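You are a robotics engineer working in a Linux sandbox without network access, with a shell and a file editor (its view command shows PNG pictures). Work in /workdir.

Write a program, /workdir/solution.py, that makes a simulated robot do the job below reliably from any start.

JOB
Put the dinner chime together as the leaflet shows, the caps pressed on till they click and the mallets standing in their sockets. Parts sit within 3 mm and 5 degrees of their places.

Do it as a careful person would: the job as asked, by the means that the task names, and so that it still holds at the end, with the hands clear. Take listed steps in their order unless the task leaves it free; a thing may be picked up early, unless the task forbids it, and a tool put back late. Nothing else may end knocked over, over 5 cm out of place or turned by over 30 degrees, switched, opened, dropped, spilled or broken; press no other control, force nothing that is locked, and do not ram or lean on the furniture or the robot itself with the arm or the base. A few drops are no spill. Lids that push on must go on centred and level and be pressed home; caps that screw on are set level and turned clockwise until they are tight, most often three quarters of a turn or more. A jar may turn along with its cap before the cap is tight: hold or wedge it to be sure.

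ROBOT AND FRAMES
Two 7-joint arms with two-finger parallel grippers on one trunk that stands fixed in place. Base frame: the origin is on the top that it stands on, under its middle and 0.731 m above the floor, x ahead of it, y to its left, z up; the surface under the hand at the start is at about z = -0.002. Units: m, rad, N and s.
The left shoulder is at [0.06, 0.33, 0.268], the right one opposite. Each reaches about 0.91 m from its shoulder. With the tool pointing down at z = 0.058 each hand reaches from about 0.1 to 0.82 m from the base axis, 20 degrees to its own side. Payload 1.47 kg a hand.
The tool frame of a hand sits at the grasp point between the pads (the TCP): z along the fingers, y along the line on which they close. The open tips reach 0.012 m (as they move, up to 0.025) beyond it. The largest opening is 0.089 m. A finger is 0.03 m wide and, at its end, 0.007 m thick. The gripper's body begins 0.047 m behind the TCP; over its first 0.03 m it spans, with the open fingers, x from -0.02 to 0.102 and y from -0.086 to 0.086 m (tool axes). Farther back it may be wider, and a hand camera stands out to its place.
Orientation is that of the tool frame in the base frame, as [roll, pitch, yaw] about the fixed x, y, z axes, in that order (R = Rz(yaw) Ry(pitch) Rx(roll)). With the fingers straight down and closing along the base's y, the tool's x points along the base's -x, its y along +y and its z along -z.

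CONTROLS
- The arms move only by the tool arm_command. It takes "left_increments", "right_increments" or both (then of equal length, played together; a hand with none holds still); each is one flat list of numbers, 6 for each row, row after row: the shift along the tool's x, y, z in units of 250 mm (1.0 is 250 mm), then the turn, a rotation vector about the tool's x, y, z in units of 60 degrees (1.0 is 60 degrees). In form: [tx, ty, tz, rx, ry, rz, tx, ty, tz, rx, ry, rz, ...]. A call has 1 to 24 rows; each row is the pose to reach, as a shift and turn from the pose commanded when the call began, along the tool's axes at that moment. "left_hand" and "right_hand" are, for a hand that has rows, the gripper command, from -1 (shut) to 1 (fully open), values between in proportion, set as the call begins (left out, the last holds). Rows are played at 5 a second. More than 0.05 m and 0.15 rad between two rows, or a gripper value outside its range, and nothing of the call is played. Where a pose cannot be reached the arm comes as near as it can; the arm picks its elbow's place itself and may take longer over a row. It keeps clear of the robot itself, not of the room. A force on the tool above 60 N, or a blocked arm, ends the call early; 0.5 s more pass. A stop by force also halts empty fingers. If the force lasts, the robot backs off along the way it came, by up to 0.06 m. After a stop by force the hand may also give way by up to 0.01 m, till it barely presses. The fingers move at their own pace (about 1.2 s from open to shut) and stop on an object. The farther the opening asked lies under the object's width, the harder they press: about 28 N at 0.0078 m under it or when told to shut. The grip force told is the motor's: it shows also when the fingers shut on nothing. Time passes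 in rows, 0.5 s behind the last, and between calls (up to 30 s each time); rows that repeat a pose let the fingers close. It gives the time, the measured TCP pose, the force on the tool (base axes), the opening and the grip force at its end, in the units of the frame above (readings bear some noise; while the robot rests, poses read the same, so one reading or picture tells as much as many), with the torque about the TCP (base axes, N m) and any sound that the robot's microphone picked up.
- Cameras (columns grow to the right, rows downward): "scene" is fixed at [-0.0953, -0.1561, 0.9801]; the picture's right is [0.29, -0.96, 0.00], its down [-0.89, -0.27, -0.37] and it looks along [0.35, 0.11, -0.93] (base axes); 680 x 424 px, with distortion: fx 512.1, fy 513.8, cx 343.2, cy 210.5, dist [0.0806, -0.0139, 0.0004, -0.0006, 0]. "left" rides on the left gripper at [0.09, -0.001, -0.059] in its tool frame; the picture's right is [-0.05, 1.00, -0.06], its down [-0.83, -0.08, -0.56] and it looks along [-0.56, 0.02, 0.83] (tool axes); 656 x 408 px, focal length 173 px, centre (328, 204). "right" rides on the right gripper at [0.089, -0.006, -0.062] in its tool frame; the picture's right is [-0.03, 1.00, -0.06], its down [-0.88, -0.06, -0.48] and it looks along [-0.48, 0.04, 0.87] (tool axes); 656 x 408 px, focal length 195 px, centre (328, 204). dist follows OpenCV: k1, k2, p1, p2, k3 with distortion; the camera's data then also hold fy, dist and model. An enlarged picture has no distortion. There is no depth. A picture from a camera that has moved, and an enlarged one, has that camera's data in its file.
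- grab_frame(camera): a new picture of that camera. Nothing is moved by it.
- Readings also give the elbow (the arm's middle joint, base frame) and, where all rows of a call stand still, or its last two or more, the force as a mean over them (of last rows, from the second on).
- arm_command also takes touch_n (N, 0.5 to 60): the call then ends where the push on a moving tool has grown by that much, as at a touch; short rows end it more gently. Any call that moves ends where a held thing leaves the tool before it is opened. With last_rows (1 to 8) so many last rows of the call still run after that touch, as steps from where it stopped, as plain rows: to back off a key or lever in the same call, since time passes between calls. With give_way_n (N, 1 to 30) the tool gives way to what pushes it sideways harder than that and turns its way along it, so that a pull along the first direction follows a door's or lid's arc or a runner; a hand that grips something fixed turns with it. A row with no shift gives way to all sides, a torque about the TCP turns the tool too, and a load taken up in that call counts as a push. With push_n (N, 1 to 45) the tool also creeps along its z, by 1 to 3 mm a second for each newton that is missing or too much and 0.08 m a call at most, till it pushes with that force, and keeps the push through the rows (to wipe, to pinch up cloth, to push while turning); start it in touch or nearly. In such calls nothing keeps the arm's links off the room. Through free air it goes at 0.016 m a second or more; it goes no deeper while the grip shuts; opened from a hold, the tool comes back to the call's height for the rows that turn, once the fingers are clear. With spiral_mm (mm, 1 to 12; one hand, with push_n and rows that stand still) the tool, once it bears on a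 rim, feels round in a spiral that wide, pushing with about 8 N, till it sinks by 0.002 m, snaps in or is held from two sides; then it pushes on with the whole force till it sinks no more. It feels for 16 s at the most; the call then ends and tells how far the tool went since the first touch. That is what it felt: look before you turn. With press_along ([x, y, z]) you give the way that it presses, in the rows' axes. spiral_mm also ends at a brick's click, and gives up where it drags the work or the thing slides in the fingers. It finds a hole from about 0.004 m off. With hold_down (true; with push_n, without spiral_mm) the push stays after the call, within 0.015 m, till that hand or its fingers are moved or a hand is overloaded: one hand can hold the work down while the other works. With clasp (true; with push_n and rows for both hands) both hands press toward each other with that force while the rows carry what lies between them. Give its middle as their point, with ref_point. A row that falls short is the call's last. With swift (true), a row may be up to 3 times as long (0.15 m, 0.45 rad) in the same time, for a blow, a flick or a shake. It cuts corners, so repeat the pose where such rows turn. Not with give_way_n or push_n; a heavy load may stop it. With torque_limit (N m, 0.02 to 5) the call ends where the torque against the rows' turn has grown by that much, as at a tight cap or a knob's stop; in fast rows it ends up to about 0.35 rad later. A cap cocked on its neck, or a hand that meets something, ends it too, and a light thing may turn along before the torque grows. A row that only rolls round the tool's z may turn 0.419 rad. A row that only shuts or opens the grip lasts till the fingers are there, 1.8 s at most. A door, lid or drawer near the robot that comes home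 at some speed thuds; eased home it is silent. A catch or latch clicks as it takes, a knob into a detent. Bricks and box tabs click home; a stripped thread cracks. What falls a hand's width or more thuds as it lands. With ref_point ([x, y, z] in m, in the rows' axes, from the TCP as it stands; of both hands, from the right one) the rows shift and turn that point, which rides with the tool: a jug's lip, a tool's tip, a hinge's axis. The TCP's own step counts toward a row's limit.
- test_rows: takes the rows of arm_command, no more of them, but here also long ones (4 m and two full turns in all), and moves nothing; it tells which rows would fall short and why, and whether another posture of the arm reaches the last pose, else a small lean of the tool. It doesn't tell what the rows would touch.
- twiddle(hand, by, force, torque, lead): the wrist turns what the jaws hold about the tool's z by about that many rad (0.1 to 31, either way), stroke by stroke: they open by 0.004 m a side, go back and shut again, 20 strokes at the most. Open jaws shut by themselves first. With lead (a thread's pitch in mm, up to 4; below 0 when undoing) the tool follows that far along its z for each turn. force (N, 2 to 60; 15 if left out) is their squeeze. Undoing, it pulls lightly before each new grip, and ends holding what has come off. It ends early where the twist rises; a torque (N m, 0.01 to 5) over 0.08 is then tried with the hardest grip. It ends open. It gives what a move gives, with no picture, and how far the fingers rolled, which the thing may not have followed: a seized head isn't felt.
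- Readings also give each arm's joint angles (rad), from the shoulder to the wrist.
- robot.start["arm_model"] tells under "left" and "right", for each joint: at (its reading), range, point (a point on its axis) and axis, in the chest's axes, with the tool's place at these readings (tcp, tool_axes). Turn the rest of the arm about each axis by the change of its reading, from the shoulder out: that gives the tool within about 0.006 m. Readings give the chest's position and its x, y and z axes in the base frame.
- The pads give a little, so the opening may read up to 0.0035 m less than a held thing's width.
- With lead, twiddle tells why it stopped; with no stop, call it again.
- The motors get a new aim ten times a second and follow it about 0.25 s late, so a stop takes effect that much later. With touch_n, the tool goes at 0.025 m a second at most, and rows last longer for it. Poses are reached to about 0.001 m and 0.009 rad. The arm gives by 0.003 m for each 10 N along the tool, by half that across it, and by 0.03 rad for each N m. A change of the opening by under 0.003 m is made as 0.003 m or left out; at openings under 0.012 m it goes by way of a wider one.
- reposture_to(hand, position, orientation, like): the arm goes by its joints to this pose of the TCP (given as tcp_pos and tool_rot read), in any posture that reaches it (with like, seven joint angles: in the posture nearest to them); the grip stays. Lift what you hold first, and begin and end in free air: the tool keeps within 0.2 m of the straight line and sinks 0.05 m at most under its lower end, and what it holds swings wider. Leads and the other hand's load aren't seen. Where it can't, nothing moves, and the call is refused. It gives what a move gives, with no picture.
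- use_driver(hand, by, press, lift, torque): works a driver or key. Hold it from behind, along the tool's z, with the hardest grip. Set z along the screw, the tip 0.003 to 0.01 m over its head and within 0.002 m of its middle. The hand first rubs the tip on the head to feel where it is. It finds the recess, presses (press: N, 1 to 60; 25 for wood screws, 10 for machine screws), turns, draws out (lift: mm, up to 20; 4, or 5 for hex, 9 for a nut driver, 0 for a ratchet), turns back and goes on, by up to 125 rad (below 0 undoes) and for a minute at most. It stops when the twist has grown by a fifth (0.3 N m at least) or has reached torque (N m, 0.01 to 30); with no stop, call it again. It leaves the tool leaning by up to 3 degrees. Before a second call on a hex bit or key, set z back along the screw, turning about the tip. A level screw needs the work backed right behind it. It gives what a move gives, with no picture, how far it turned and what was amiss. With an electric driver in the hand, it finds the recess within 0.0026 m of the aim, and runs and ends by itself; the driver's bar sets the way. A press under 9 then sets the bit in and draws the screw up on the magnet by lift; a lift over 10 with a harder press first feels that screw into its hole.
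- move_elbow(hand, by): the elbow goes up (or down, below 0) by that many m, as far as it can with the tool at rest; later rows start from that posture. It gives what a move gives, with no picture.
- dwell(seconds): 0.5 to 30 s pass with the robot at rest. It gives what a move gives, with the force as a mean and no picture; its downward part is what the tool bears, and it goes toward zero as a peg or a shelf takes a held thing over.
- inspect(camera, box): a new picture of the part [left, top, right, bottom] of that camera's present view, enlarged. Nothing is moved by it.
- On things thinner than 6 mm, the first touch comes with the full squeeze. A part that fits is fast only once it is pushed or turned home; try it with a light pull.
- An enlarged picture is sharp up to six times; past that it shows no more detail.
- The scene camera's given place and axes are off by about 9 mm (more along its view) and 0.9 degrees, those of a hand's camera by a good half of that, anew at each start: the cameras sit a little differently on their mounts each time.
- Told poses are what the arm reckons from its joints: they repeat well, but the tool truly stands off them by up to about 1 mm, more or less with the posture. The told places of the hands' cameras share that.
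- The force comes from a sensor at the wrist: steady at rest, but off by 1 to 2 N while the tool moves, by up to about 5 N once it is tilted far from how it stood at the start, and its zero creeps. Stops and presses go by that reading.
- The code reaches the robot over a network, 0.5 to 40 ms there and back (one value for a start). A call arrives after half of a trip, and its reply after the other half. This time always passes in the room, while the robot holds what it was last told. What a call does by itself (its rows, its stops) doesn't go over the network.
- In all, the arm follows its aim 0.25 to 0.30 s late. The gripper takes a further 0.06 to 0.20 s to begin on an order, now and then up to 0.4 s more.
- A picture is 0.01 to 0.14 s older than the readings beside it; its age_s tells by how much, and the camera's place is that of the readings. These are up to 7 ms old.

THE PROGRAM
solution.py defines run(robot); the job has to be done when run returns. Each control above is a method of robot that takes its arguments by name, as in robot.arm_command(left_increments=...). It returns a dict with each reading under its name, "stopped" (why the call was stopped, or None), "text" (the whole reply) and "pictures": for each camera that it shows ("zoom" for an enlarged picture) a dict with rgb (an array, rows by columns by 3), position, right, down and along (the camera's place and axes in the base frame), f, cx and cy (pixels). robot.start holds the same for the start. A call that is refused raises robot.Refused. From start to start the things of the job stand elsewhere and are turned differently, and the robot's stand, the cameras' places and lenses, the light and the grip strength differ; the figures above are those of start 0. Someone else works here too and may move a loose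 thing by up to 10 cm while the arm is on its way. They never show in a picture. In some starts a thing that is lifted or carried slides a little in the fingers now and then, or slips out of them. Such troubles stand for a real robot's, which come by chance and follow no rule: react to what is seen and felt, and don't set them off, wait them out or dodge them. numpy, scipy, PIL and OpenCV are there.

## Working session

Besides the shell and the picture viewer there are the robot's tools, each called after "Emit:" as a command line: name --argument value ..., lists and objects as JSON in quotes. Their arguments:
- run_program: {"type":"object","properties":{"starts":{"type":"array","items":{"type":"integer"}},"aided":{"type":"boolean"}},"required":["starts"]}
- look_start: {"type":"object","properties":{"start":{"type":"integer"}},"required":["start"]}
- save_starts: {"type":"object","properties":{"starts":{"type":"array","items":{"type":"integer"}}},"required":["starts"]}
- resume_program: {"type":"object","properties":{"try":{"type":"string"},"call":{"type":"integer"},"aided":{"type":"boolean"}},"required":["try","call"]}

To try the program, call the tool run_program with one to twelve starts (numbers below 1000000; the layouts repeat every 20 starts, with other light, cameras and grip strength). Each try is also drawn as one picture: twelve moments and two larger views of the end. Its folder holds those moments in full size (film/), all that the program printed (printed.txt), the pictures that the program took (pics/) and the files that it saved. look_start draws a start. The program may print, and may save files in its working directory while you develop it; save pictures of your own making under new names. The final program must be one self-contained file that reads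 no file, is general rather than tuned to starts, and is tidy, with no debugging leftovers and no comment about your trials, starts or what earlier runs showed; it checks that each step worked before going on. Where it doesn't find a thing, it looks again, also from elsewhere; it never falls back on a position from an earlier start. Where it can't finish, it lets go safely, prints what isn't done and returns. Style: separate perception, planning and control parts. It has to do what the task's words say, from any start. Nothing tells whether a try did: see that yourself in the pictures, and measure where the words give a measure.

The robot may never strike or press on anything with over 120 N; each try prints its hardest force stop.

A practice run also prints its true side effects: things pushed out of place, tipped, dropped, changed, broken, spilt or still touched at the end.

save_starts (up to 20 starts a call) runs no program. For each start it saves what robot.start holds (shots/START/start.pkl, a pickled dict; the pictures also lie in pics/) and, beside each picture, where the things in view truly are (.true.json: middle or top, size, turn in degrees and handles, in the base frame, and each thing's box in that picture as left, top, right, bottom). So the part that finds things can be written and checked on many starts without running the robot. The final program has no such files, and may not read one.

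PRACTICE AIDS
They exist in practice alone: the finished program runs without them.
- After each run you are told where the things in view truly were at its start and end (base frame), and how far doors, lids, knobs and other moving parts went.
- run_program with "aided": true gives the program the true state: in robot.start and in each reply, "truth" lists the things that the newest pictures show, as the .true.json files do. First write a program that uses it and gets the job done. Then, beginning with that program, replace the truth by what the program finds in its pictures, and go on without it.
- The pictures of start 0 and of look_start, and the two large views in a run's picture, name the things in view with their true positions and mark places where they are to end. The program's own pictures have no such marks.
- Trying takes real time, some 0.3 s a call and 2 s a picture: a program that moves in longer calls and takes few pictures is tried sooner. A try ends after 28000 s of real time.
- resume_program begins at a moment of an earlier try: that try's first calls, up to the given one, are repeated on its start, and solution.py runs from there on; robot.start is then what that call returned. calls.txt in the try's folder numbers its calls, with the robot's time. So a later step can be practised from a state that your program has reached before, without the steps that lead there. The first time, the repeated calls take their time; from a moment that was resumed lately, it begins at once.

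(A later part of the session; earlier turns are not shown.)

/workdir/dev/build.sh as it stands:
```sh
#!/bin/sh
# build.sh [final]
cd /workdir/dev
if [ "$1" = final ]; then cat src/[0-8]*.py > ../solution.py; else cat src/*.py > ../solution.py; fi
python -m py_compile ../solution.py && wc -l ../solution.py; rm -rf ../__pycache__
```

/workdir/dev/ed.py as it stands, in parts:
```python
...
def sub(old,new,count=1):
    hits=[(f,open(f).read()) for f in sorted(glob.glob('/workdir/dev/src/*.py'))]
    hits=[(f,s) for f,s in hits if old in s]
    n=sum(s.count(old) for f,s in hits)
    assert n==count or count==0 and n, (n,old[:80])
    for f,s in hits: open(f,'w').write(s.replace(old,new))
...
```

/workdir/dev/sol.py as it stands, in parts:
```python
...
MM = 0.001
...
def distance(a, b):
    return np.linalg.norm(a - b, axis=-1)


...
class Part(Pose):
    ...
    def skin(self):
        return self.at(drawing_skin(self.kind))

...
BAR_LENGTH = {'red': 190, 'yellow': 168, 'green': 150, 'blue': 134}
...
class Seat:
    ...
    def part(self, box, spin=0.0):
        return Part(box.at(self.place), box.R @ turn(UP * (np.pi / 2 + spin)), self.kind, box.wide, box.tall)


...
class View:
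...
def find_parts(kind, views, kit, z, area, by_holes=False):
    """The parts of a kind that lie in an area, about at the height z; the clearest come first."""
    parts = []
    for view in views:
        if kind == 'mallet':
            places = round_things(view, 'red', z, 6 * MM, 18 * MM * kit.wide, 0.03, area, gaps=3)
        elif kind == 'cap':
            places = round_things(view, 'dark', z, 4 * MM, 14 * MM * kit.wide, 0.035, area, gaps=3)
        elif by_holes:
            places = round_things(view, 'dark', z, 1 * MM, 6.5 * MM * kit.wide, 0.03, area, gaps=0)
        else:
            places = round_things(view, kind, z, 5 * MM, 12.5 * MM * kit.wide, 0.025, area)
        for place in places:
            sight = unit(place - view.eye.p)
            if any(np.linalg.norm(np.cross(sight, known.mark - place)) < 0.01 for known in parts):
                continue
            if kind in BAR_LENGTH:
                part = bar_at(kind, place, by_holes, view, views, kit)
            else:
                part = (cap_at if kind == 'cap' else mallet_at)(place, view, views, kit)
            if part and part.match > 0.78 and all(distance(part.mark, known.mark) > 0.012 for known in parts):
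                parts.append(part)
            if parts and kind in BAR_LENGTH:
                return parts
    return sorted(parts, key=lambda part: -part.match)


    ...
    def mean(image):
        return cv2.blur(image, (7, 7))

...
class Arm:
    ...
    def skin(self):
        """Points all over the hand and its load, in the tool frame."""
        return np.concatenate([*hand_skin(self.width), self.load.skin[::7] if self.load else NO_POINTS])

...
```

```bash
cd /workdir/dev && sed -n 401,660p src/40_control.py; cat src/90_debug.py
```

```text
                    break

    def persist(self, what, goes, step, *arguments):
        """Has so many goes at a step, and frees the hands after each that fails."""
        for _ in range(goes):
            try:
                return step(*arguments)
            except self.troubles as trouble:
                print(f'While {what}: {trouble}.')
                self.free_hands()
        raise Setback(f'{what} has failed {goes} times')

    def free_hands(self):
        """Puts what a hand still holds back where it was taken, or else down where it is."""
        for arm in self.arms:
            try:
                if arm.load:
                    self.put_down(arm, [tool_for(arm.load, self.taken_from)], [0])
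            except self.troubles:
                if arm.load:
                    self.set_down(arm, arm.aim.p[2])

    def fit_part(self, seat):
        """Finds a part, gets it free and the right way up, and puts it into its seat."""
        for _ in range(10):
            if seat in self.bench.filled:
                return
            part = self.scout.locate(seat.kind)
            arm = self.scout.arm_at(part.mark)
            try:
                if not self.pick(arm, part, seatings(seat, self.bench.box) * int(right_way_up(part))):
                    self.nudge(arm, part)
                elif right_way_up(part):
                    self.insert(arm, seat)
                elif part.kind == 'cap':
                    self.put_down(arm, *tipped_poses(arm.load, part, self.bench.room()))
                else:
                    arm = self.hand_over(arm)
                    self.insert(arm, seat)
            except Slip as slip:
                print(f'While fitting {seat.name}: {slip}.')
                self.scout.look_round(arm.tool.p, seat.kind)
        raise Setback('it does not get into its seat')

    def pick(self, arm, part, goals):
        """Takes a part with a grip that also serves to put it down in one of the poses `goals`.

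        False, with nothing moved, if the fingers have no room for that.
        """
        room, options = self.bench.room(taking=part), grips(part)
        tight = tightness(options, room, self.failed_grips)
        if tight.min() > 130 - 60 * len(self.failed_grips):
            self.failed_grips = []
            return False
        costs = grip_costs(options, tight, part, goals, room, arm.linkage, arm.joints)
        index, way = arm.choose([[grip.tool.shifted(UP * 0.04), grip.tool] for grip in options], costs, room)
        grip = options[index]
        arm.open_to(grip.opening)
        self.failed_grips.append(grip.tool)
        self.come_down(arm, way)
        if not still_there(part, arm.look(part.skin[::20], 0.015)):
            self.failed_grips.pop()
            raise Setback('it is no longer where it was seen')
        self.close_on(arm, part, grip)
        self.failed_grips, self.taken_from = [], part
        self.bench.loose.remove(part)
        arm.play([arm.aim.shifted(UP * rise * MM) for rise in (4, 12, 25)])
        arm.check_load()
        return True

    def close_on(self, arm, part, grip):
        """Feels its way straight into a grip and shuts the fingers; backs out if that fails."""
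        start = arm.aim
        arm.feel(grip.tool.p - start.p, 4)
        if (grip.tool.p - arm.tool.p) @ unit(grip.tool.p - start.p) < 2 * MM:
            arm.open_to(0)
            if arm.holds(part):
                arm.load = settled_in_grip(part, grip.point, arm.tool)
                arm.pinch = arm.tool.inner(grip.point) * (1, 0, 1)
                return
            arm.open_to(grip.opening)
        arm.move(start)
        raise Setback('the fingers did not get round it')

    def nudge(self, arm, part):
        """Shifts a part with the shut fingers, to where they have room to grip it."""
        room = self.bench.room(taking=part)
        options, costs = nudges(part, self.bench.box, room)
        if not options:
            raise Setback('it is hemmed in')
        costs = costs + arm.linkage.strain([nudge.tool for nudge in options], arm.joints)
        ways = [[nudge.tool.shifted(UP * 0.025), nudge.tool, nudge.tool.shifted(nudge.shift)] for nudge in options]
        arm.open_to(0)
        index, way = arm.choose(ways, costs, self.bench.room())
        nudge = options[index]
        self.come_down(arm, way)
        touched = arm.feel(-UP * (0.03 if nudge.pressing else 0.025), 3)
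        if touched:
            arm.play([arm.aim.shifted(UP * (-2 if nudge.pressing else 2) * MM)])
        start = arm.aim
        arm.feel(nudge.shift, 7 if nudge.pressing else 3)
        self.bench.loose[self.bench.loose.index(part)] = replace(part.shifted(arm.aim.p - start.p), match=2.0)
        arm.play([arm.aim.shifted(UP * 0.025)])

    def hand_over(self, giver):
        """Turns a bar over by passing it to the other hand; gives that hand's arm."""
        taker, = (arm for arm in self.arms if arm is not giver)
        room, poses = self.bench.room(), offering_poses(giver.outward)
        costs = room.crowding(poses, giver.width) + np.arange(len(poses))
        giver.move(*giver.choose([[pose] for pose in poses], costs, room)[1])
        bar = self.measure_load(giver, giver.look(giver.tool.outer(giver.load.skin[::20]), 0.012))
        grip = taking_over(bar, giver.tool.outer(giver.pinch))
        taker.open_to(grip.opening)
        taker.move(*taker.choose([[grip.tool.shifted(-0.12 * grip.tool.R[:, 2]), grip.tool]], [0], room)[1])
        taker.move(grip.tool.shifted(-0.03 * grip.tool.R[:, 2]))
        self.close_on(taker, bar, grip)
        self.taken_from = self.taken_from.overturned()
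        self.let_go(giver, grip.opening)
        giver.move(giver.aim.shifted(-0.08 * giver.aim.R[:, 2]))
        return self.scout.call(taker)

    def come_down(self, arm, way):
        """Follows a route, and feels its way down the end of it, where unseen things might stand."""
        goal = way[-1]
        safe = min(way[-2].p[2], self.bench.table + 0.13)
        if safe < goal.p[2] + 5 * MM:
            arm.move(*way)
            return
        above = goal.shifted(UP * (safe - goal.p[2]))
        arm.move(*way[:-1], above)
        if arm.feel(goal.p - arm.aim.p, 5, 4 * MM):
            arm.move(above)
            raise Setback('the hand met something on its way down')

    def carry_over(self, arm, seat):
        """Carries the load to a little above its seat."""
        box, room = self.bench.box, self.bench.room()
        poses = [tool_for(arm.load, goal) for goal in seatings(seat, box)]
        costs = room.crowding(poses, release_opening(arm.load)) + arm.linkage.strain(poses, arm.joints)
        height = seat.entry * MM * box.tall + 0.014
        ways = [[pose.shifted(UP * height), pose, *retreat(pose, arm.load)] for pose in poses]
        costs = costs + arm.linkage.strain([way[-1] for way in ways], arm.joints) / 2
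        self.come_down(arm, arm.choose(ways, costs, room)[1])

    def measure_load(self, arm, view):
        """Tells anew from this view how the load sits in the fingers, and gives it in the base frame."""
        held = held_part(arm.tool.carrying(arm.load), view, arm.tool.outer(arm.pinch))
        if held.match < 0.35:
            raise Setback('it is not to be made out in the fingers')
        arm.load = arm.tool.seeing(held)
        return held

    def line_up(self, arm, seat):
        """Looks at the load and the box till the one hangs over its seat on the other.

        Gives the tool pose in which the load would be home.
        """
        for _ in range(5):
            held, box = arm.tool.carrying(arm.load), self.bench.box
            entry = seat.entry * MM * box.tall
            close = arm.look(np.vstack([held.skin[::20], box.at(seat.place)]), 0.012)
            held = self.measure_load(arm, close)
            if not self.scout.track_box([arm.look(box.skin[::50], 0.01)], [close], [held]):
                self.scout.view_box(arm)
                self.carry_over(arm, seat)
                continue
            home = tool_for(arm.load, nearest_seating(seat, self.bench.box, held))
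            above = home.shifted(UP * (entry + 0.014))
            if distance(above.outer(arm.load.skin[::20]), held.skin[::20]).max() < 3 * MM:
                return home
            arm.move(above)
        raise Setback('it does not line up with its seat')

    def insert(self, arm, seat):
        """Lowers the load into its seat. Where it lands on the pin or rim instead, it tries just beside."""
        self.carry_over(arm, seat)
        arm.clicked = False
        for along, across in ((0, 0), (0, 0), (1.5, 0), (-1.5, 0), (0, 1.5), (0, -1.5), (3, 0), (-3, 0)):
            home = self.line_up(arm, seat)
            above, entry = arm.aim, seat.entry * MM * self.bench.box.tall
            sideways = unit(home.R[:, 1] * (1, 1, 0))
            home = home.shifted((across * sideways + along * np.cross(UP, sideways)) * MM)
            arm.move(home.shifted(UP * (entry + 4 * MM)))
            for force in (5, 8):
                met = arm.feel(UP * (home.p[2] - (seat.slack + 2) * MM - arm.aim.p[2]), force)
                arm.check_load()
                if met and abs(arm.tool.p[2] - home.p[2]) < seat.slack * MM:
                    self.bench.filled.append(seat)
                    self.clicked = [other for other in self.clicked if other is not seat] + [seat] * arm.clicked
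                    self.let_go(arm, release_opening(arm.load))
                    return
            arm.move(above)
        self.free_hands()
        self.scout.view_box(arm)
        raise Setback('it does not go down')

    def let_go(self, arm, opening):
        part, arm.load = arm.load, None
        arm.open_to(opening)
        arm.move(*retreat(arm.aim, part))

    def set_down(self, arm, drop):
        """Lowers the load till it touches, and leaves it there as a loose part."""
        arm.feel(-UP * drop, 4)
        self.bench.loose.append(arm.tool.carrying(replace(arm.load, match=2.0)))
        self.let_go(arm, arm.load.girth + 0.008)

    def put_down(self, arm, poses, costs):
        """Leaves the load as a loose part, in the best of these tool poses."""
        room = self.bench.room()
        costs = costs + room.crowding(poses, release_opening(arm.load)) + arm.linkage.strain(poses, arm.joints)
        self.come_down(arm, arm.choose([[pose.shifted(UP * 0.025), pose] for pose in poses], costs, room)[1])
        self.set_down(arm, 0.04)

    def press(self, arm, seat):
        """Presses a cap with the shut fingers, harder and harder till it clicks."""
        self.scout.call(arm)
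        room, cap = self.bench.room(), seat.part(self.bench.box)
        top = cap.at((0, 0, CAP[-1][0])) + UP * (finger_reach(0) + 2 * MM)
        poses = [Pose(top, pointing(heading * DEG)) for heading in range(0, 360, 15)]
        costs = room.crowding(poses, 0) + arm.linkage.strain(poses, arm.joints)
        _, way = arm.choose([[pose.shifted(UP * 0.014), pose] for pose in poses], costs, room)
        arm.move(*way)
        arm.open_to(0)
        if not self.scout.track_box([arm.look(self.bench.box.skin[::50], 0.01)]):
            self.scout.view_box(arm)
            raise Setback('the box is no longer where it was seen')
        arm.move(way[-1].shifted(seat.part(self.bench.box).p - cap.p))
        above, unloaded, arm.clicked = arm.aim, arm.force, False
        if arm.feel(-UP * 0.02, 4):
            touching = arm.aim
            for _ in range(16):
                push = arm.force - unloaded
                if arm.clicked or push[2] > 50:
                    break
                if not arm.play([arm.aim.shifted(push * (0.2, 0.2, 0) * MM - UP * 2 * MM)]):
                    break
            arm.play(between(arm.aim, touching, 5 * MM, 1))
        arm.move(above)
        if not arm.clicked:
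            self.scout.audit(arm)
            raise Setback('it did not click')
        self.clicked.append(seat)


def run(robot):
    job = Assembly(robot)
    try:
        job.work()
    except job.troubles as trouble:
        print(f'Stopping: {trouble}.')
    try:
        job.free_hands()
        job.scout.call(None)
    except job.troubles as trouble:
        print(f'While clearing the hands away: {trouble}.')
    undone = job.undone()
    print('Not done: ' + '; '.join(undone) + '.' if undone else 'The chime is put together.')


# ---- development layer (never part of the final file) ----
import pickle, time, traceback, builtins
np.set_printoptions(suppress=True, linewidth=200, precision=1)
_LOG = open('log.txt', 'w'); _VIEWS = []; _STATE = dict(truth=None, clock=0, calls=0)
def _log(*a):
    builtins.print(f"{_STATE['clock']:6.1f} c{_STATE['calls']} v{len(_VIEWS)-1}", *a, file=_LOG, flush=True)
def print(*a):
    builtins.print(*a); _log('PRINT', *a)
class _Robot:
    def __init__(s, r): s.r = r; s.start = r.start; s.Refused = r.Refused
    def __getattr__(s, n):
        def call(**k):
            _STATE['calls'] += 1
            try: r = getattr(s.r, n)(**k)
            except s.r.Refused as e:
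                _log('REFUSED', n, e); raise
            _STATE['clock'] = r.get('clock', _STATE['clock'])
            if r.get('truth') and n in ('inspect', 'grab_frame'): _STATE['truth'] = r['truth']
            if n == 'test_rows' and 'every row' not in r['text']: _log('  short:', r['text'][:160].replace('\n', ' '))
            odd = {x: r[x] for x in r if x == 'heard' or 'reach' in x and n not in ('test_rows', 'move_elbow')}
            if r['stopped'] and 'as much as was asked' not in r['stopped'] or odd: _log('  reply', r['stopped'], odd)
            return r
        return call
def _err(p):
    if p is None: return 'None'
    s = f'{p.kind} m{p.match:.2f} at{p.p*1000}'
    name = {'box': 'chime box', 'cap': 'bar cap', 'mallet': 'chime mallet'}.get(p.kind, p.kind + ' spot tone bar')
    T = [t for t in _STATE['truth'] or [] if t['name'] == name]
    tilt = np.degrees(np.arccos(np.clip(p.R[2, 2], -1, 1)))
    if not T: return s + f' tilt{tilt:.1f}'
    c = p.at((0, 0, {'box': -9.5, 'cap': 0, 'mallet': 80}.get(p.kind, -4)))
    t = min(T, key=lambda t: distance(c, t['centre']))
    s += f" err{(c - t['centre'])*1000} tilt{tilt:.1f}/{t.get('tilt')}"
    if p.kind not in ('cap', 'mallet'): s += f" dyaw{(np.degrees(bearing(p.R[:, 0])) - t['yaw'] + 45) % 90 - 45:.1f}"
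    if p.kind == 'mallet': s += f" tall{p.tall:.3f}/{t['size'][2]/.16:.3f}"
    return s
def _wrap(owner, name, after):
    g = owner if isinstance(owner, dict) else None
    f = g[name] if g else getattr(owner, name)
    def w(*a, **k):
        r = f(*a, **k)
        try: after(r, *a, **k)
        except Exception as e: _log('debug error', name, repr(e))
        return r
    g.__setitem__(name, w) if g else setattr(owner, name, w)
def _pose(p):
    lean = swing(-UP, p.R[:, 2])
    return f'{p.p*1000} h{np.degrees(bearing(-lean.T @ p.R[:, 0])):.0f} tilt{np.degrees(np.arcsin(p.R[2, 0])):.0f} roll{np.degrees(np.arcsin(p.R[2, 1])):.0f}'
def _keep(v, arm, *a, **k):
    _VIEWS.append(dict(side=arm.side, rgb=cv2.imencode('.png', v.rgb)[1], told=(v.told.p, v.told.R), f=v.f, centre=v.centre, tool=(v.tool.p, v.tool.R),
                       width=v.width, truth=_STATE['truth'], load=arm.load and vars(arm.load), pinch=getattr(arm, 'pinch', None), joints=arm.joints, call=_STATE['calls'], loose=[vars(p) for p in _JOB[0].bench.loose],
                       box=_JOB[0].bench.box and vars(_JOB[0].bench.box), filled=[s.name for s in _JOB[0].bench.filled]))
_JOB = []
_wrap(Assembly, '__init__', lambda r, s, *a: _JOB.append(s))
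_wrap(Arm, 'look', _keep)
_wrap(Arm, 'choose', lambda r, s, ways, costs, room: _log(' choose', s.side, f'cost{costs[r[0]]:.1f} rank{int((costs < costs[r[0]]).sum())}', _pose(ways[r[0]][-1]), f'top{r[1][0].p[2]*1000:.0f} q{s.joints}'))
_wrap(Arm, 'feel', lambda r, s, shift, *a: _log('  feel', r, f'of{shift[2]*1000:.1f} z{s.tool.p[2]*1000:.1f} w{s.width*1000:.1f} F{s.force}'))
_wrap(Scout, 'calibrate', lambda r, s: _log('cal', _err(s.bench.box), f'wide{s.bench.box.wide:.4f}', [a.camera.error * 1000 for a in s.arms]))
_wrap(Scout, 'seek_box', lambda r, s: _log('seek', _err(s.bench.box)))
_wrap(Scout, 'survey', lambda r, s, arm, *a: [_log('survey', arm.side, _err(p)) for p in s.bench.loose if p.p[1] * arm.outward > -0.12])
_wrap(Scout, 'examine', lambda r, *a: _log('examine', _err(r)))
_wrap(Scout, 'track_box', lambda r, s, *a: _log(' track', r, _err(s.bench.box)))
_wrap(globals(), 'held_part', lambda r, p, v, *a: _log(' held', _err(r), 'moved', (r.p - p.p) @ v.tool.R * 1000, turn_of(r.R @ p.R.T) @ v.tool.R / DEG, f'w{v.width*1000:.1f}/{p.girth*1000:.1f}'))
_wrap(globals(), 'fit', lambda r, *a, **k: _STATE.__setitem__('fit', r))
_wrap(globals(), 'sits', lambda r, p, *a: _log(' sits', r, _err(_STATE['fit']), 'off', (_STATE['fit'].p - p.p) * 1000))
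_wrap(Assembly, 'pick', lambda r, *a: _log(' picked', r))
_wrap(globals(), 'still_there', lambda r, *a: _log(' hover', r, _err(_STATE['fit'])))
_wrap(globals(), 'tightness', lambda r, *a: _log(f' tight {r.min():.1f}'))
_wrap(Assembly, 'nudge', lambda r, *a: _log('NUDGED'))
_wrap(Assembly, 'hand_over', lambda r, *a: _log('HANDED'))
_wrap(Assembly, 'set_down', lambda r, *a: _log('SET DOWN'))
_wrap(Scout, 'look_round', lambda r, s, place, kind: _log('ROUND', place * 1000, [_err(p) for p in s.bench.loose if p.kind == kind]))
_wrap(Arm, 'unwind', lambda r, s: _STATE['calls'] > 5 and _log('UNWOUND', s.side))
_wrap(Assembly, 'insert', lambda r, s, arm, seat: _log('SEATED', seat.name))
_wrap(Arm, 'play', lambda r, s, *a, **k: np.linalg.norm(s.force) > 9 and _log('   force', s.force, s.tool.p * 1000))
_run = run
def run(robot):
    t0 = time.process_time()
    try: _run(_Robot(robot))
    except Exception as e: _log(traceback.format_exc()); print('CRASH', repr(e))
    job = _JOB[0]
    print(f"clock {_STATE['clock']:.0f} calls {_STATE['calls']} views {len(_VIEWS)} cpu {time.process_time()-t0:.0f}")
    pickle.dump(dict(views=_VIEWS, cams={a.side: dict(mount=(a.camera.told_mount.p, a.camera.told_mount.R), f=a.camera.f, error=a.camera.error, white=a.camera.white) for a in job.arms},
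                     clutter=job.bench.clutter.astype(np.float32), wood=job.bench.woodwork.astype(np.float32)), open('dump.pkl', 'wb'))
```

```bash
cd /workdir/dev && cat ed.py && cat t28.py && cat > e27.py <<'EOF'
from ed import *
sub('''            if part and part.match > 0.78 and all(distance(part.mark, known.mark) > 0.012 for known in parts):
                parts.append(part)
            if parts and kind in BAR_LENGTH:
                return parts
    return sorted(parts, key=lambda part: -part.match)
''','''            if part and part.match > 0.78:
                parts.append(part)
            if parts and kind in BAR_LENGTH:
                return parts
    parts.sort(key=lambda part: -part.match)
    return [part for k, part in enumerate(parts) if not any(overlap(part, clearer) for clearer in parts[:k])]


def overlap(a, b):
    """Whether two parts would fill much the same space."""
    return (distance(a.mark, b.mark) < 0.012
            or np.isfinite(cKDTree(a.skin).query(b.skin[::20], distance_upper_bound=2 * MM)[0]).mean() > 0.3)
''')
EOF
python e27.py && ./build.sh && cat t8.py
```

```text
import glob
def sub(old,new,count=1):
    hits=[(f,open(f).read()) for f in sorted(glob.glob('/workdir/dev/src/*.py'))]
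    hits=[(f,s) for f,s in hits if old in s]
    n=sum(s.count(old) for f,s in hits)
    assert n==count or count==0 and n, (n,old[:80])
    for f,s in hits: open(f,'w').write(s.replace(old,new))
def block(start,end,new):
    hits=[(f,open(f).read()) for f in sorted(glob.glob('/workdir/dev/src/*.py'))]
    hits=[(f,s) for f,s in hits if start in s]
    assert len(hits)==1 and hits[0][1].count(start)==1,start
    f,s=hits[0]; a=s.index(start); b=s.index(end,a+len(start)) if end else len(s)
    open(f,'w').write(s[:a]+new+s[b:])
from off import *
d,cams,V=dump('019_start1'); vs=[V[23],V[25],V[27]]; kit=vs[0].box
ps=find_parts('mallet',vs,kit,kit.at((0,0,-44))[2]+.02,((0,-.66),(.66,.12)))
for p in ps: print(p.p,p.mark,p.tall,p.match)
sheet([draw(v,ps) for v in vs],3,scale=.75)
2092 ../solution.py
"""offline: find_parts on view groups of a run; prints misses, false ones and errors"""
from off import *
import re
NAME={'cap':'bar cap','mallet':'chime mallet',**{c:c+' spot tone bar' for c in BAR_LENGTH}}
def centre(p): return p.at((0,0,{'cap':0,'mallet':80}.get(p.kind,-4)))
def check(tag,vs,kit,z,area,kinds,verbose=False):
    T={(t['name'],tuple(t['centre'])):t for v in vs for t in v.truth}.values(); out=[]; t0=time.process_time()
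    for kind in kinds:
        ps=find_parts(kind,vs,kit,z,area); ts=[t for t in T if t['name']==NAME[kind]]
        for p in ps:
            e=min([centre(p)-t['centre'] for t in ts]+[np.ones(3)],key=np.linalg.norm)
            if np.linalg.norm(e)>.008: out.append(f'FALSE {kind} {p.match:.2f} {(p.mark*1000).round()}')
            else: out.append(f'{kind[:3]} {p.match:.2f} e{np.linalg.norm(e)*1000:.1f}'+(f' t{np.degrees(np.arccos(np.clip(p.R[2,2],-1,1))):.0f}' if verbose else ''))
        for t in ts:
            c=np.array(t['centre'])
            if (c[:2]>area[0]).all() and (c[:2]<area[1]).all() and sum(v.shows(c[None])[0] for v in vs)>=2 and all(distance(centre(p),c)>.008 for p in ps): out.append(f"MISS {kind} {c}")
    print(tag,'%.1fs'%(time.process_time()-t0),'; '.join(out))
if __name__=='__main__':
  for run in sys.argv[1:]:
    d,cams,V=dump(run); L=open(f'../runs/{run}/log.txt').read(); kit=V[37].box
    for side,s in (('right',-1),('left',1)):
        k=int(re.search(r'v(\d+) survey '+side,L)[1]); vs=[V[k-5],V[k-3],V[k-1]]
        check(run+side,vs,replace(kit,tall=1.0) if s<0 else kit,kit.at((0,0,-22))[2],tuple(zip((0,.66),sorted((-.12*s,.66*s)))),['mallet','cap',*BAR_LENGTH])
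```

```bash
cd /workdir/dev && python t28.py; cat rep.py; cat off.py; cat resume.py
```

```text
[ 0.3   -0.274  0.019] [ 0.463 -0.276  0.017] 1.096336902388531 0.9497980782620805
[ 0.3   -0.328  0.02 ] [ 0.462 -0.33   0.018] 1.0964171161667884 0.9358255133958928
import sys,glob,re
from collections import Counter
N=int(sys.argv[2]) if len(sys.argv)>2 else 14
for r in sorted(glob.glob(f'/workdir/runs/{sys.argv[1]}'),key=lambda r:int(r.split('start')[-1])):
    L=[re.sub(' +',' ',l).strip() for l in open(r+'/log.txt')]
    print('==',r.split('/')[-1]); seen=Counter(); out=[]; tries=[]; n=0
    for l in L:
        if ' held ' in l: n+=1
        if 'SEATED' in l: tries.append(n); n=0
        m=re.search(r' m(\d\.\d\d) ',l); m=float(m[1]) if m else 1
        e=re.search(r'err\[(.*?)\]',l); e=max(abs(float(x)) for x in e[1].split()) if e else 0
        c=re.search(r'cost([\d.]+) rank(\d+)',l)
        mv=re.search(r'moved \[(.*?)\] \[(.*?)\]',l); mv=max(abs(float(x)) for x in (mv[1]+' '+mv[2]).split()) if mv else 0
        if any(w in l for w in ('seek','clock','put together','ROUND','Not done','left the tool')): continue
        if ' survey' in l: show=e>6
        else: show=m<0.62 or e>2.2 or mv>2.5 or any(w in l for w in ('PRINT','NUDGED','HANDED','UNWOUND','SET DOWN','REFUSED')) or ('reply' in l and 'snap' not in l) or 'examine None' in l or c and (float(c[1])>30 or int(c[2])>2) or ' False' in l and 'feel' not in l
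        key=' '.join(l.split()[3:5])+(l[-25:] if 'PRINT' in l else '')
        if show:
            seen[key]+=1
            if seen[key]<=2: out.append(re.sub(r' q\[.*|PRINT While | tall\S+','',l.split(' ',1)[1])[:140])
    print('\n'.join(out[:N]+[f'looks per seat {tries}']))
import pickle, glob, time, sys, warnings
src=''.join(open(f).read() for f in sorted(glob.glob('/workdir/dev/src/[0-8]*.py')))
open('/workdir/dev/sol.py','w').write(src)
sys.path.insert(0,'/workdir/dev')
from sol import *
def load(path):
    d=pickle.load(open(path,'rb')); cams={}; views=[]
    for side,(Rm,tm,f) in d['mount'].items():
        pic=dict(right=Rm[:,0],down=Rm[:,1],along=Rm[:,2],position=tm,f=f,rgb=np.zeros((408,656,3)))
        cams[side]=Camera(pic,Pose(np.zeros(3),np.eye(3)))
    for e in d['log']:
        if 'read' not in e: continue
        s=e['side']; r=e['read'][s]
        tool=Pose(np.array(r[s+'_tcp_pos']),Rotation.from_euler('xyz',r[s+'_tool_rot']).as_matrix())
        v=View(e['pic'],cams[s],tool,r[s+'_width']); v.tag=e['tag']; v.side=s; views.append(v)
    return d,cams,views
def draw(v,parts=(),covered=(),gamma=.7,mask=True):
    im=(255*np.clip(v.rgb/v.camera.white/255,0,1)**gamma).astype(np.uint8)[:,:,::-1].copy()
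    if mask: im[cv2.morphologyEx(v.open,cv2.MORPH_GRADIENT,np.ones((2,2)))>0]=(255,0,255)
    for p in parts:
        if p is None: continue
        for st in (box_strokes(p,v,covered,True) if p.kind=="box" else outline(p,v)):
            for q in v.project(p.at(st[0])).round().astype(int):
                if 0<=q[0]<im.shape[1] and 0<=q[1]<im.shape[0]: im[q[1],q[0]]=(0,255,0)
    return im
def sheet(ims,cols,name='/workdir/dev/a.png',scale=1):
    ims=[cv2.resize(i,None,fx=scale,fy=scale,interpolation=cv2.INTER_AREA) for i in ims]
    while len(ims)%cols: ims.append(ims[0]*0)
    cv2.imwrite(name,np.vstack([np.hstack(ims[k:k+cols]) for k in range(0,len(ims),cols)]))
def yaw(p): return np.degrees(np.arctan2(p.R[1,0],p.R[0,0]))
np.set_printoptions(suppress=True,linewidth=200,precision=3)
ALL={s.name:s for s in BAR_SEATS+CAP_SEATS+MALLET_SEATS}
def dump(run):
    d=pickle.load(open(glob.glob(f'/workdir/runs/{run}/dump.pkl')[0],'rb')); cams={}; views=[]
    for side,c in d['cams'].items():
        p,R=c['mount']; cam=cams[side]=Camera(dict(right=R[:,0],down=R[:,1],along=R[:,2],position=p,f=c['f'],rgb=np.zeros((408,656,3))),Pose(np.zeros(3),np.eye(3)))
        cam.error,cam.white=c['error'],c['white']
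    class L(dict):
        def __missing__(s,k):
            e=d['views'][k]; p,R=e['told']
            v=View(dict(right=R[:,0],down=R[:,1],along=R[:,2],position=p,f=e['f'],cx=e['centre'][0]+.5,cy=e['centre'][1]+.5,rgb=cv2.imdecode(e['rgb'],1)),cams[e['side']],Pose(*e['tool']),e['width'])
            v.side,v.truth,v.pinch,v.k=e['side'],e['truth'],e['pinch'],k
            v.load=e['load'] and Part(**e['load']); v.box=e['box'] and Part(**e['box']); v.filled=[ALL[n] for n in e['filled']]; v.covered=[x.kind for x in v.filled if x in BAR_SEATS]
            s[k]=v; return v
    return d,cams,L()
"""resume.py RUN CALL [extra.py]: builds a dev solution.py that takes over the state of an earlier try"""
import sys,re,pickle,base64,zlib,glob,numpy as np
run,call=sys.argv[1],int(sys.argv[2])
d=pickle.load(open(f'/workdir/runs/{run}/dump.pkl','rb')); st=pickle.load(open('/workdir/shots/0/start.pkl','rb'))
if 'call' in d['views'][0]: e=[e for e in d['views'] if e['call']<=call][-1]
else: e=d['views'][[int(m[2]) for l in open(f'/workdir/runs/{run}/log.txt') if (m:=re.search(r' c(\d+) v(\d+)',l)) and int(m[1])<=call][-1]]
filled=[l.split('SEATED ')[1].strip() for l in open(f'/workdir/runs/{run}/log.txt') if 'SEATED' in l and int(re.search(r' c(\d+) ',l)[1])<=call]
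S=dict(cams=d['cams'],clutter=d['clutter'].astype(np.float16),wood=d['wood'],box=e['box'],filled=sorted(set(e['filled']+filled)),loose=e.get('loose',[]),arm_model=st['arm_model'])
blob=base64.b85encode(zlib.compress(pickle.dumps(S))).decode()
src=''.join(open(f).read() for f in sorted(glob.glob('/workdir/dev/src/*.py')))
src+=f'''
import base64, zlib
_S = pickle.loads(zlib.decompress(base64.b85decode({blob!r})))
_STATE['calls'] = {call}
def _bearings(self):
    b = self.bench
    b.box, b.clutter, b.woodwork, b.loose = Part(**_S['box']), _S['clutter'].astype(float), _S['wood'].astype(float), [Part(**p) for p in _S['loose']]
    b.filled = [s for s in BAR_SEATS + CAP_SEATS + MALLET_SEATS if s.name in _S['filled']]
    _JOB[0].clicked = [s for s in b.filled if s in CAP_SEATS]
    for a in self.arms: a.camera.error, a.camera.white = _S['cams'][a.side]['error'], _S['cams'][a.side]['white']
    Arm.unwind = _unwind
_unwind = Arm.unwind; Arm.unwind = lambda s: None; Scout.get_bearings = _bearings
_run2 = run
def run(robot):
    pics = {{k: dict(position=c['mount'][0], right=c['mount'][1][:, 0], down=c['mount'][1][:, 1], along=c['mount'][1][:, 2], f=c['f'], rgb=np.zeros((408, 656, 3))) for k, c in _S['cams'].items()}}
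    r = robot.dwell(seconds=0.5); _STATE['calls'] += 1
    for k, p in pics.items():
        R = Rotation.from_euler('xyz', r[k + '_tool_rot']).as_matrix()
        for n in ('position', 'right', 'down', 'along'): p[n] = R @ p[n]
        p['position'] = p['position'] + r[k + '_tcp_pos']
    robot.start = dict(r, pictures=pics, arm_model=_S['arm_model'])
    _run2(robot)
'''
if len(sys.argv)>3: src+=open(sys.argv[3]).read()
open('/workdir/solution.py','w').write(src); compile(src,'s','exec'); print(len(src),S['filled'])
```

Emit:
run_program --starts '[1,8]' --aided true

```text
start 1: the program ran to its end; ended at 815 s after 598 calls; force stops 0; side effects: none; picture: runs/020_start1/film.png
truly, at the start (base frame, m): chime box middle [0.258, 0.034, 0.036], turned -173.0 degrees; red spot tone bar middle [0.367, 0.414, 0.016], turned -92.0 degrees; yellow spot tone bar middle [0.384, 0.304, 0.016], turned -87.0 degrees; green spot tone bar middle [0.373, 0.348, 0.016], turned -88.0 degrees; blue spot tone bar middle [0.391, 0.238, 0.016], turned -102.0 degrees; chime mallet middle [0.388, -0.276, 0.018], turned -90.0 degrees; chime mallet middle [0.388, -0.33, 0.018], turned -90.0 degrees; bar cap middle [0.204, -0.286, 0.006], turned -104.0 degrees; bar cap middle [0.278, -0.142, 0.006], turned -109.0 degrees; bar cap middle [0.341, -0.162, 0.006], turned 74.0 degrees; bar cap middle [0.454, -0.237, 0.012], turned 97.0 degrees; mallet tray middle [0.396, -0.277, 0.008], turned -91.0 degrees; leaflet middle [0.65, 0.017, 0.149], turned -91.0 degrees; bar tray middle [0.382, 0.33, 0.005], turned -87.0 degrees; yellow t-shirt middle [0.516, -0.538, 0.036], its own corners (two of the hem, then the upper outer ends) [[0.515, -0.454, 0.004],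 [0.521, -0.531, 0.004], [0.41, -0.586, 0.003], [0.601, -0.483, 0.003]], the middle of its top edge [0.488, -0.626, 0.007], 21% lying open; clothes basket middle [0.507, -0.534, 0.039], turned 178.0 degrees
truly, at the end (base frame, m): 
While getting the bearings: the views of the box do not agree.
While fitting the blue bar: it has slipped out of the fingers.
While fitting the cap of the blue bar: the fingers did not get round it.
While fitting the cap of the blue bar: the fingers did not get round it.
While fitting the cap of the blue bar: the fingers did not get round it.
While fitting the cap of the blue bar: the right arm finds no pose in reach.
While fitting the cap of the blue bar: the fingers did not get round it.
While fitting the cap of the blue bar: the right arm did not get to its pose.
Stopping: the right arm did not get to its pose.
Not done: the cap of the blue bar is not in its place; the first mallet is not in its place; the second mallet is not in its place.
clock 815 calls 598 views 140 cpu 53

start 8: the program ran to its end; ended at 704 s after 459 calls; force stops 0; side effects: none; picture: runs/020_start8/film.png
truly, at the start (base frame, m): chime box middle [0.265, -0.021, 0.033], turned -5.0 degrees; red spot tone bar middle [0.29, 0.336, 0.016], turned -90.0 degrees; yellow spot tone bar middle [0.295, 0.176, 0.016], turned -92.0 degrees; green spot tone bar middle [0.297, 0.226, 0.016], turned 88.0 degrees; blue spot tone bar middle [0.284, 0.279, 0.016], turned 83.0 degrees; chime mallet middle [0.357, -0.282, 0.019], turned 5.0 degrees; chime mallet middle [0.409, -0.278, 0.019], turned 5.0 degrees; bar cap middle [0.323, -0.188, 0.013], turned -174.0 degrees; bar cap middle [0.355, -0.181, 0.013], turned -22.0 degrees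; bar cap middle [0.332, -0.343, 0.013], turned -119.0 degrees; bar cap middle [0.299, -0.228, 0.013], turned 77.0 degrees; leaflet middle [0.561, 0.02, 0.13], turned -85.0 degrees; mallet tray middle [0.357, -0.276, 0.01], turned 5.0 degrees; bar tray middle [0.297, 0.251, 0.006], turned -92.0 degrees
truly, at the end (base frame, m): chime box middle [0.265, -0.021, 0.033], turned -5.0 degrees; red spot tone bar middle [0.181, -0.014, 0.051], turned 175.0 degrees; yellow spot tone bar middle [0.23, -0.017, 0.051], turned -5.0 degrees; green spot tone bar middle [0.278, -0.022, 0.051], turned 175.0 degrees; blue spot tone bar middle [0.327, -0.026, 0.051], turned -5.0 degrees; chime mallet middle [0.358, -0.046, 0.089], turned -2.0 degrees; chime mallet middle [0.364, 0.028, 0.089], turned 20.0 degrees; bar cap middle [0.233, 0.026, 0.064], turned -144.0 degrees; bar cap middle [0.282, 0.017, 0.064], turned 23.0 degrees; bar cap middle [0.33, 0.009, 0.064], turned -54.0 degrees; bar cap middle [0.185, 0.036, 0.064], turned 40.0 degrees; mallet tray middle [0.356, -0.276, 0.01], turned 5.0 degrees; bar tray middle [0.297, 0.251, 0.006], turned -92.0 degrees; yellow t-shirt middle [0.515, -0.492, 0.033], its own corners (two of the hem, then the upper outer ends) [[0.502, -0.419, 0.005], [0.517, -0.485, 0.005], [0.428, -0.548, 0.005], [0.581, -0.433, 0.005]], the middle of its top edge [0.502, -0.573, 0.008], 21% lying open; clothes basket middle [0.506, -0.49, 0.039], turned -174.0 degrees
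While fitting the red bar: it has slipped out of the fingers.
The chime is put together.
clock 704 calls 459 views 117 cpu 40
```

```bash
cd /workdir/dev && python rep.py '020_*' 30; grep -n "" ../runs/020_start1/log.txt | sed -n '1,12p' | cut -c1-220; grep -n "SEATED" ../runs/020_start1/log.txt | tail -2
```

```text
== 020_start1
c66 v22 getting the bearings: the views of the box do not agree.
c259 v79 fitting the blue bar: it has slipped out of the fingers.
c274 v85 choose left cost104.0 rank0 [243.2 98.7 78.4] h92 tilt13 roll-32 top168
c443 v120 reply None {'right hand out of reach, approached as far as the arm can': "row 3 (row 3: the arm would meet the robot's body; short
c446 v120 fitting the cap of the blue bar: the fingers did not get round it.
c460 v123 choose right cost18.9 rank5 [ 215.6 -289.3 30.3] h165 tilt-8 roll0 top128
c465 v124 reply None {'right hand out of reach, approached as far as the arm can': "row 3 (row 3: the arm would meet the robot's body; short
c468 v124 fitting the cap of the blue bar: the fingers did not get round it.
c492 v127 choose right cost32.8 rank15 [ 219. -290.2 26.5] h165 tilt-8 roll0 top128
c508 v131 picked False
c539 v131 fitting the cap of the blue bar: the right arm finds no pose in reach.
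c585 v139 fitting the cap of the blue bar: the right arm did not get to its pose.
c592 v139 PRINT Stopping: the right arm did not get to its pose.
c597 v139 UNWOUND right
looks per seat [1, 1, 1, 2, 1, 3, 1]
== 020_start8
c111 v38 fitting the red bar: it has slipped out of the fingers.
c165 v52 held yellow m0.99 at[230. -17.5 83.3] err[ 0.9 0.5 -0.5] tilt0.1/0 dyaw-0.1 moved [ 0.2 -0.1 3.4] [-0. 0. 0.] w28.3/28.2
c264 v77 track True box m0.61 at[265.4 -20.2 41.4] err[ 0.4 0.8 -0.7] tilt0.0/0 dyaw-0.2
c427 v110 UNWOUND right
looks per seat [2, 2, 1, 1, 1, 1, 1, 1, 1, 1]
1:  10.4 c8 v2 seek box m1.00 at[254.6  39.6  40. ] err[-3.4  5.6 -5.5] tilt0.0/0 dyaw0.6
2:  85.6 c66 v22 PRINT While getting the bearings: the views of the box do not agree.
3: 103.7 c76 v25 seek box m1.00 at[308.2  14.6  43.5] err[-0.8  0.6 -2. ] tilt0.0/0 dyaw-0.3
4: 176.7 c133 v45 cal box m0.90 at[308.8  14.4  46.2] err[-0.2  0.4  0.7] tilt0.0/0 dyaw-0.2 wide0.9869 [array([ -1.5,   0.1,  -6.5, -13.3, -16.8,   1.4]), array([-2.8, -0.1,  1.7, -1.4, -2.6,  2.4])]
5: 192.6 c145 v51 survey right mallet m0.96 at[ 299.8 -328.6   20.1] err[-0.5  0.3  1.1] tilt90.7/90 tall1.097/1.094
6: 192.6 c145 v51 survey right mallet m0.94 at[ 300.3 -274.5   19.6] err[0.  0.5 0.8] tilt90.6/90 tall1.096/1.094
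7: 192.6 c145 v51 survey right cap m0.99 at[ 453.9 -236.9   12.5] err[-0.1  0.1  0.5] tilt0.0/0
8: 192.6 c145 v51 survey right cap m0.97 at[ 340.7 -162.2    6.9] err[-0.3 -0.2  0.9] tilt0.0/0
9: 192.6 c145 v51 survey right cap m0.96 at[ 277.3 -142.4    7.4] err[-0.7 -0.4  1.4] tilt0.0/0
10: 192.6 c145 v51 survey right cap m0.93 at[ 204.4 -286.5    8.8] err[ 0.4 -0.5  2.8] tilt0.0/89
11: 214.1 c161 v57 survey left red m1.00 at[366.2 414.6  21.6] err[-0.8  0.9  1.2] tilt3.1/0 dyaw0.5
12: 214.1 c161 v57 survey left yellow m1.00 at[382.9 304.   22.2] err[-1.2  0.1  1.8] tilt0.8/0 dyaw-0.0
128: 554.2 c378 v108 SEATED the cap of the yellow bar
149: 607.4 c415 v115 SEATED the cap of the green bar
```

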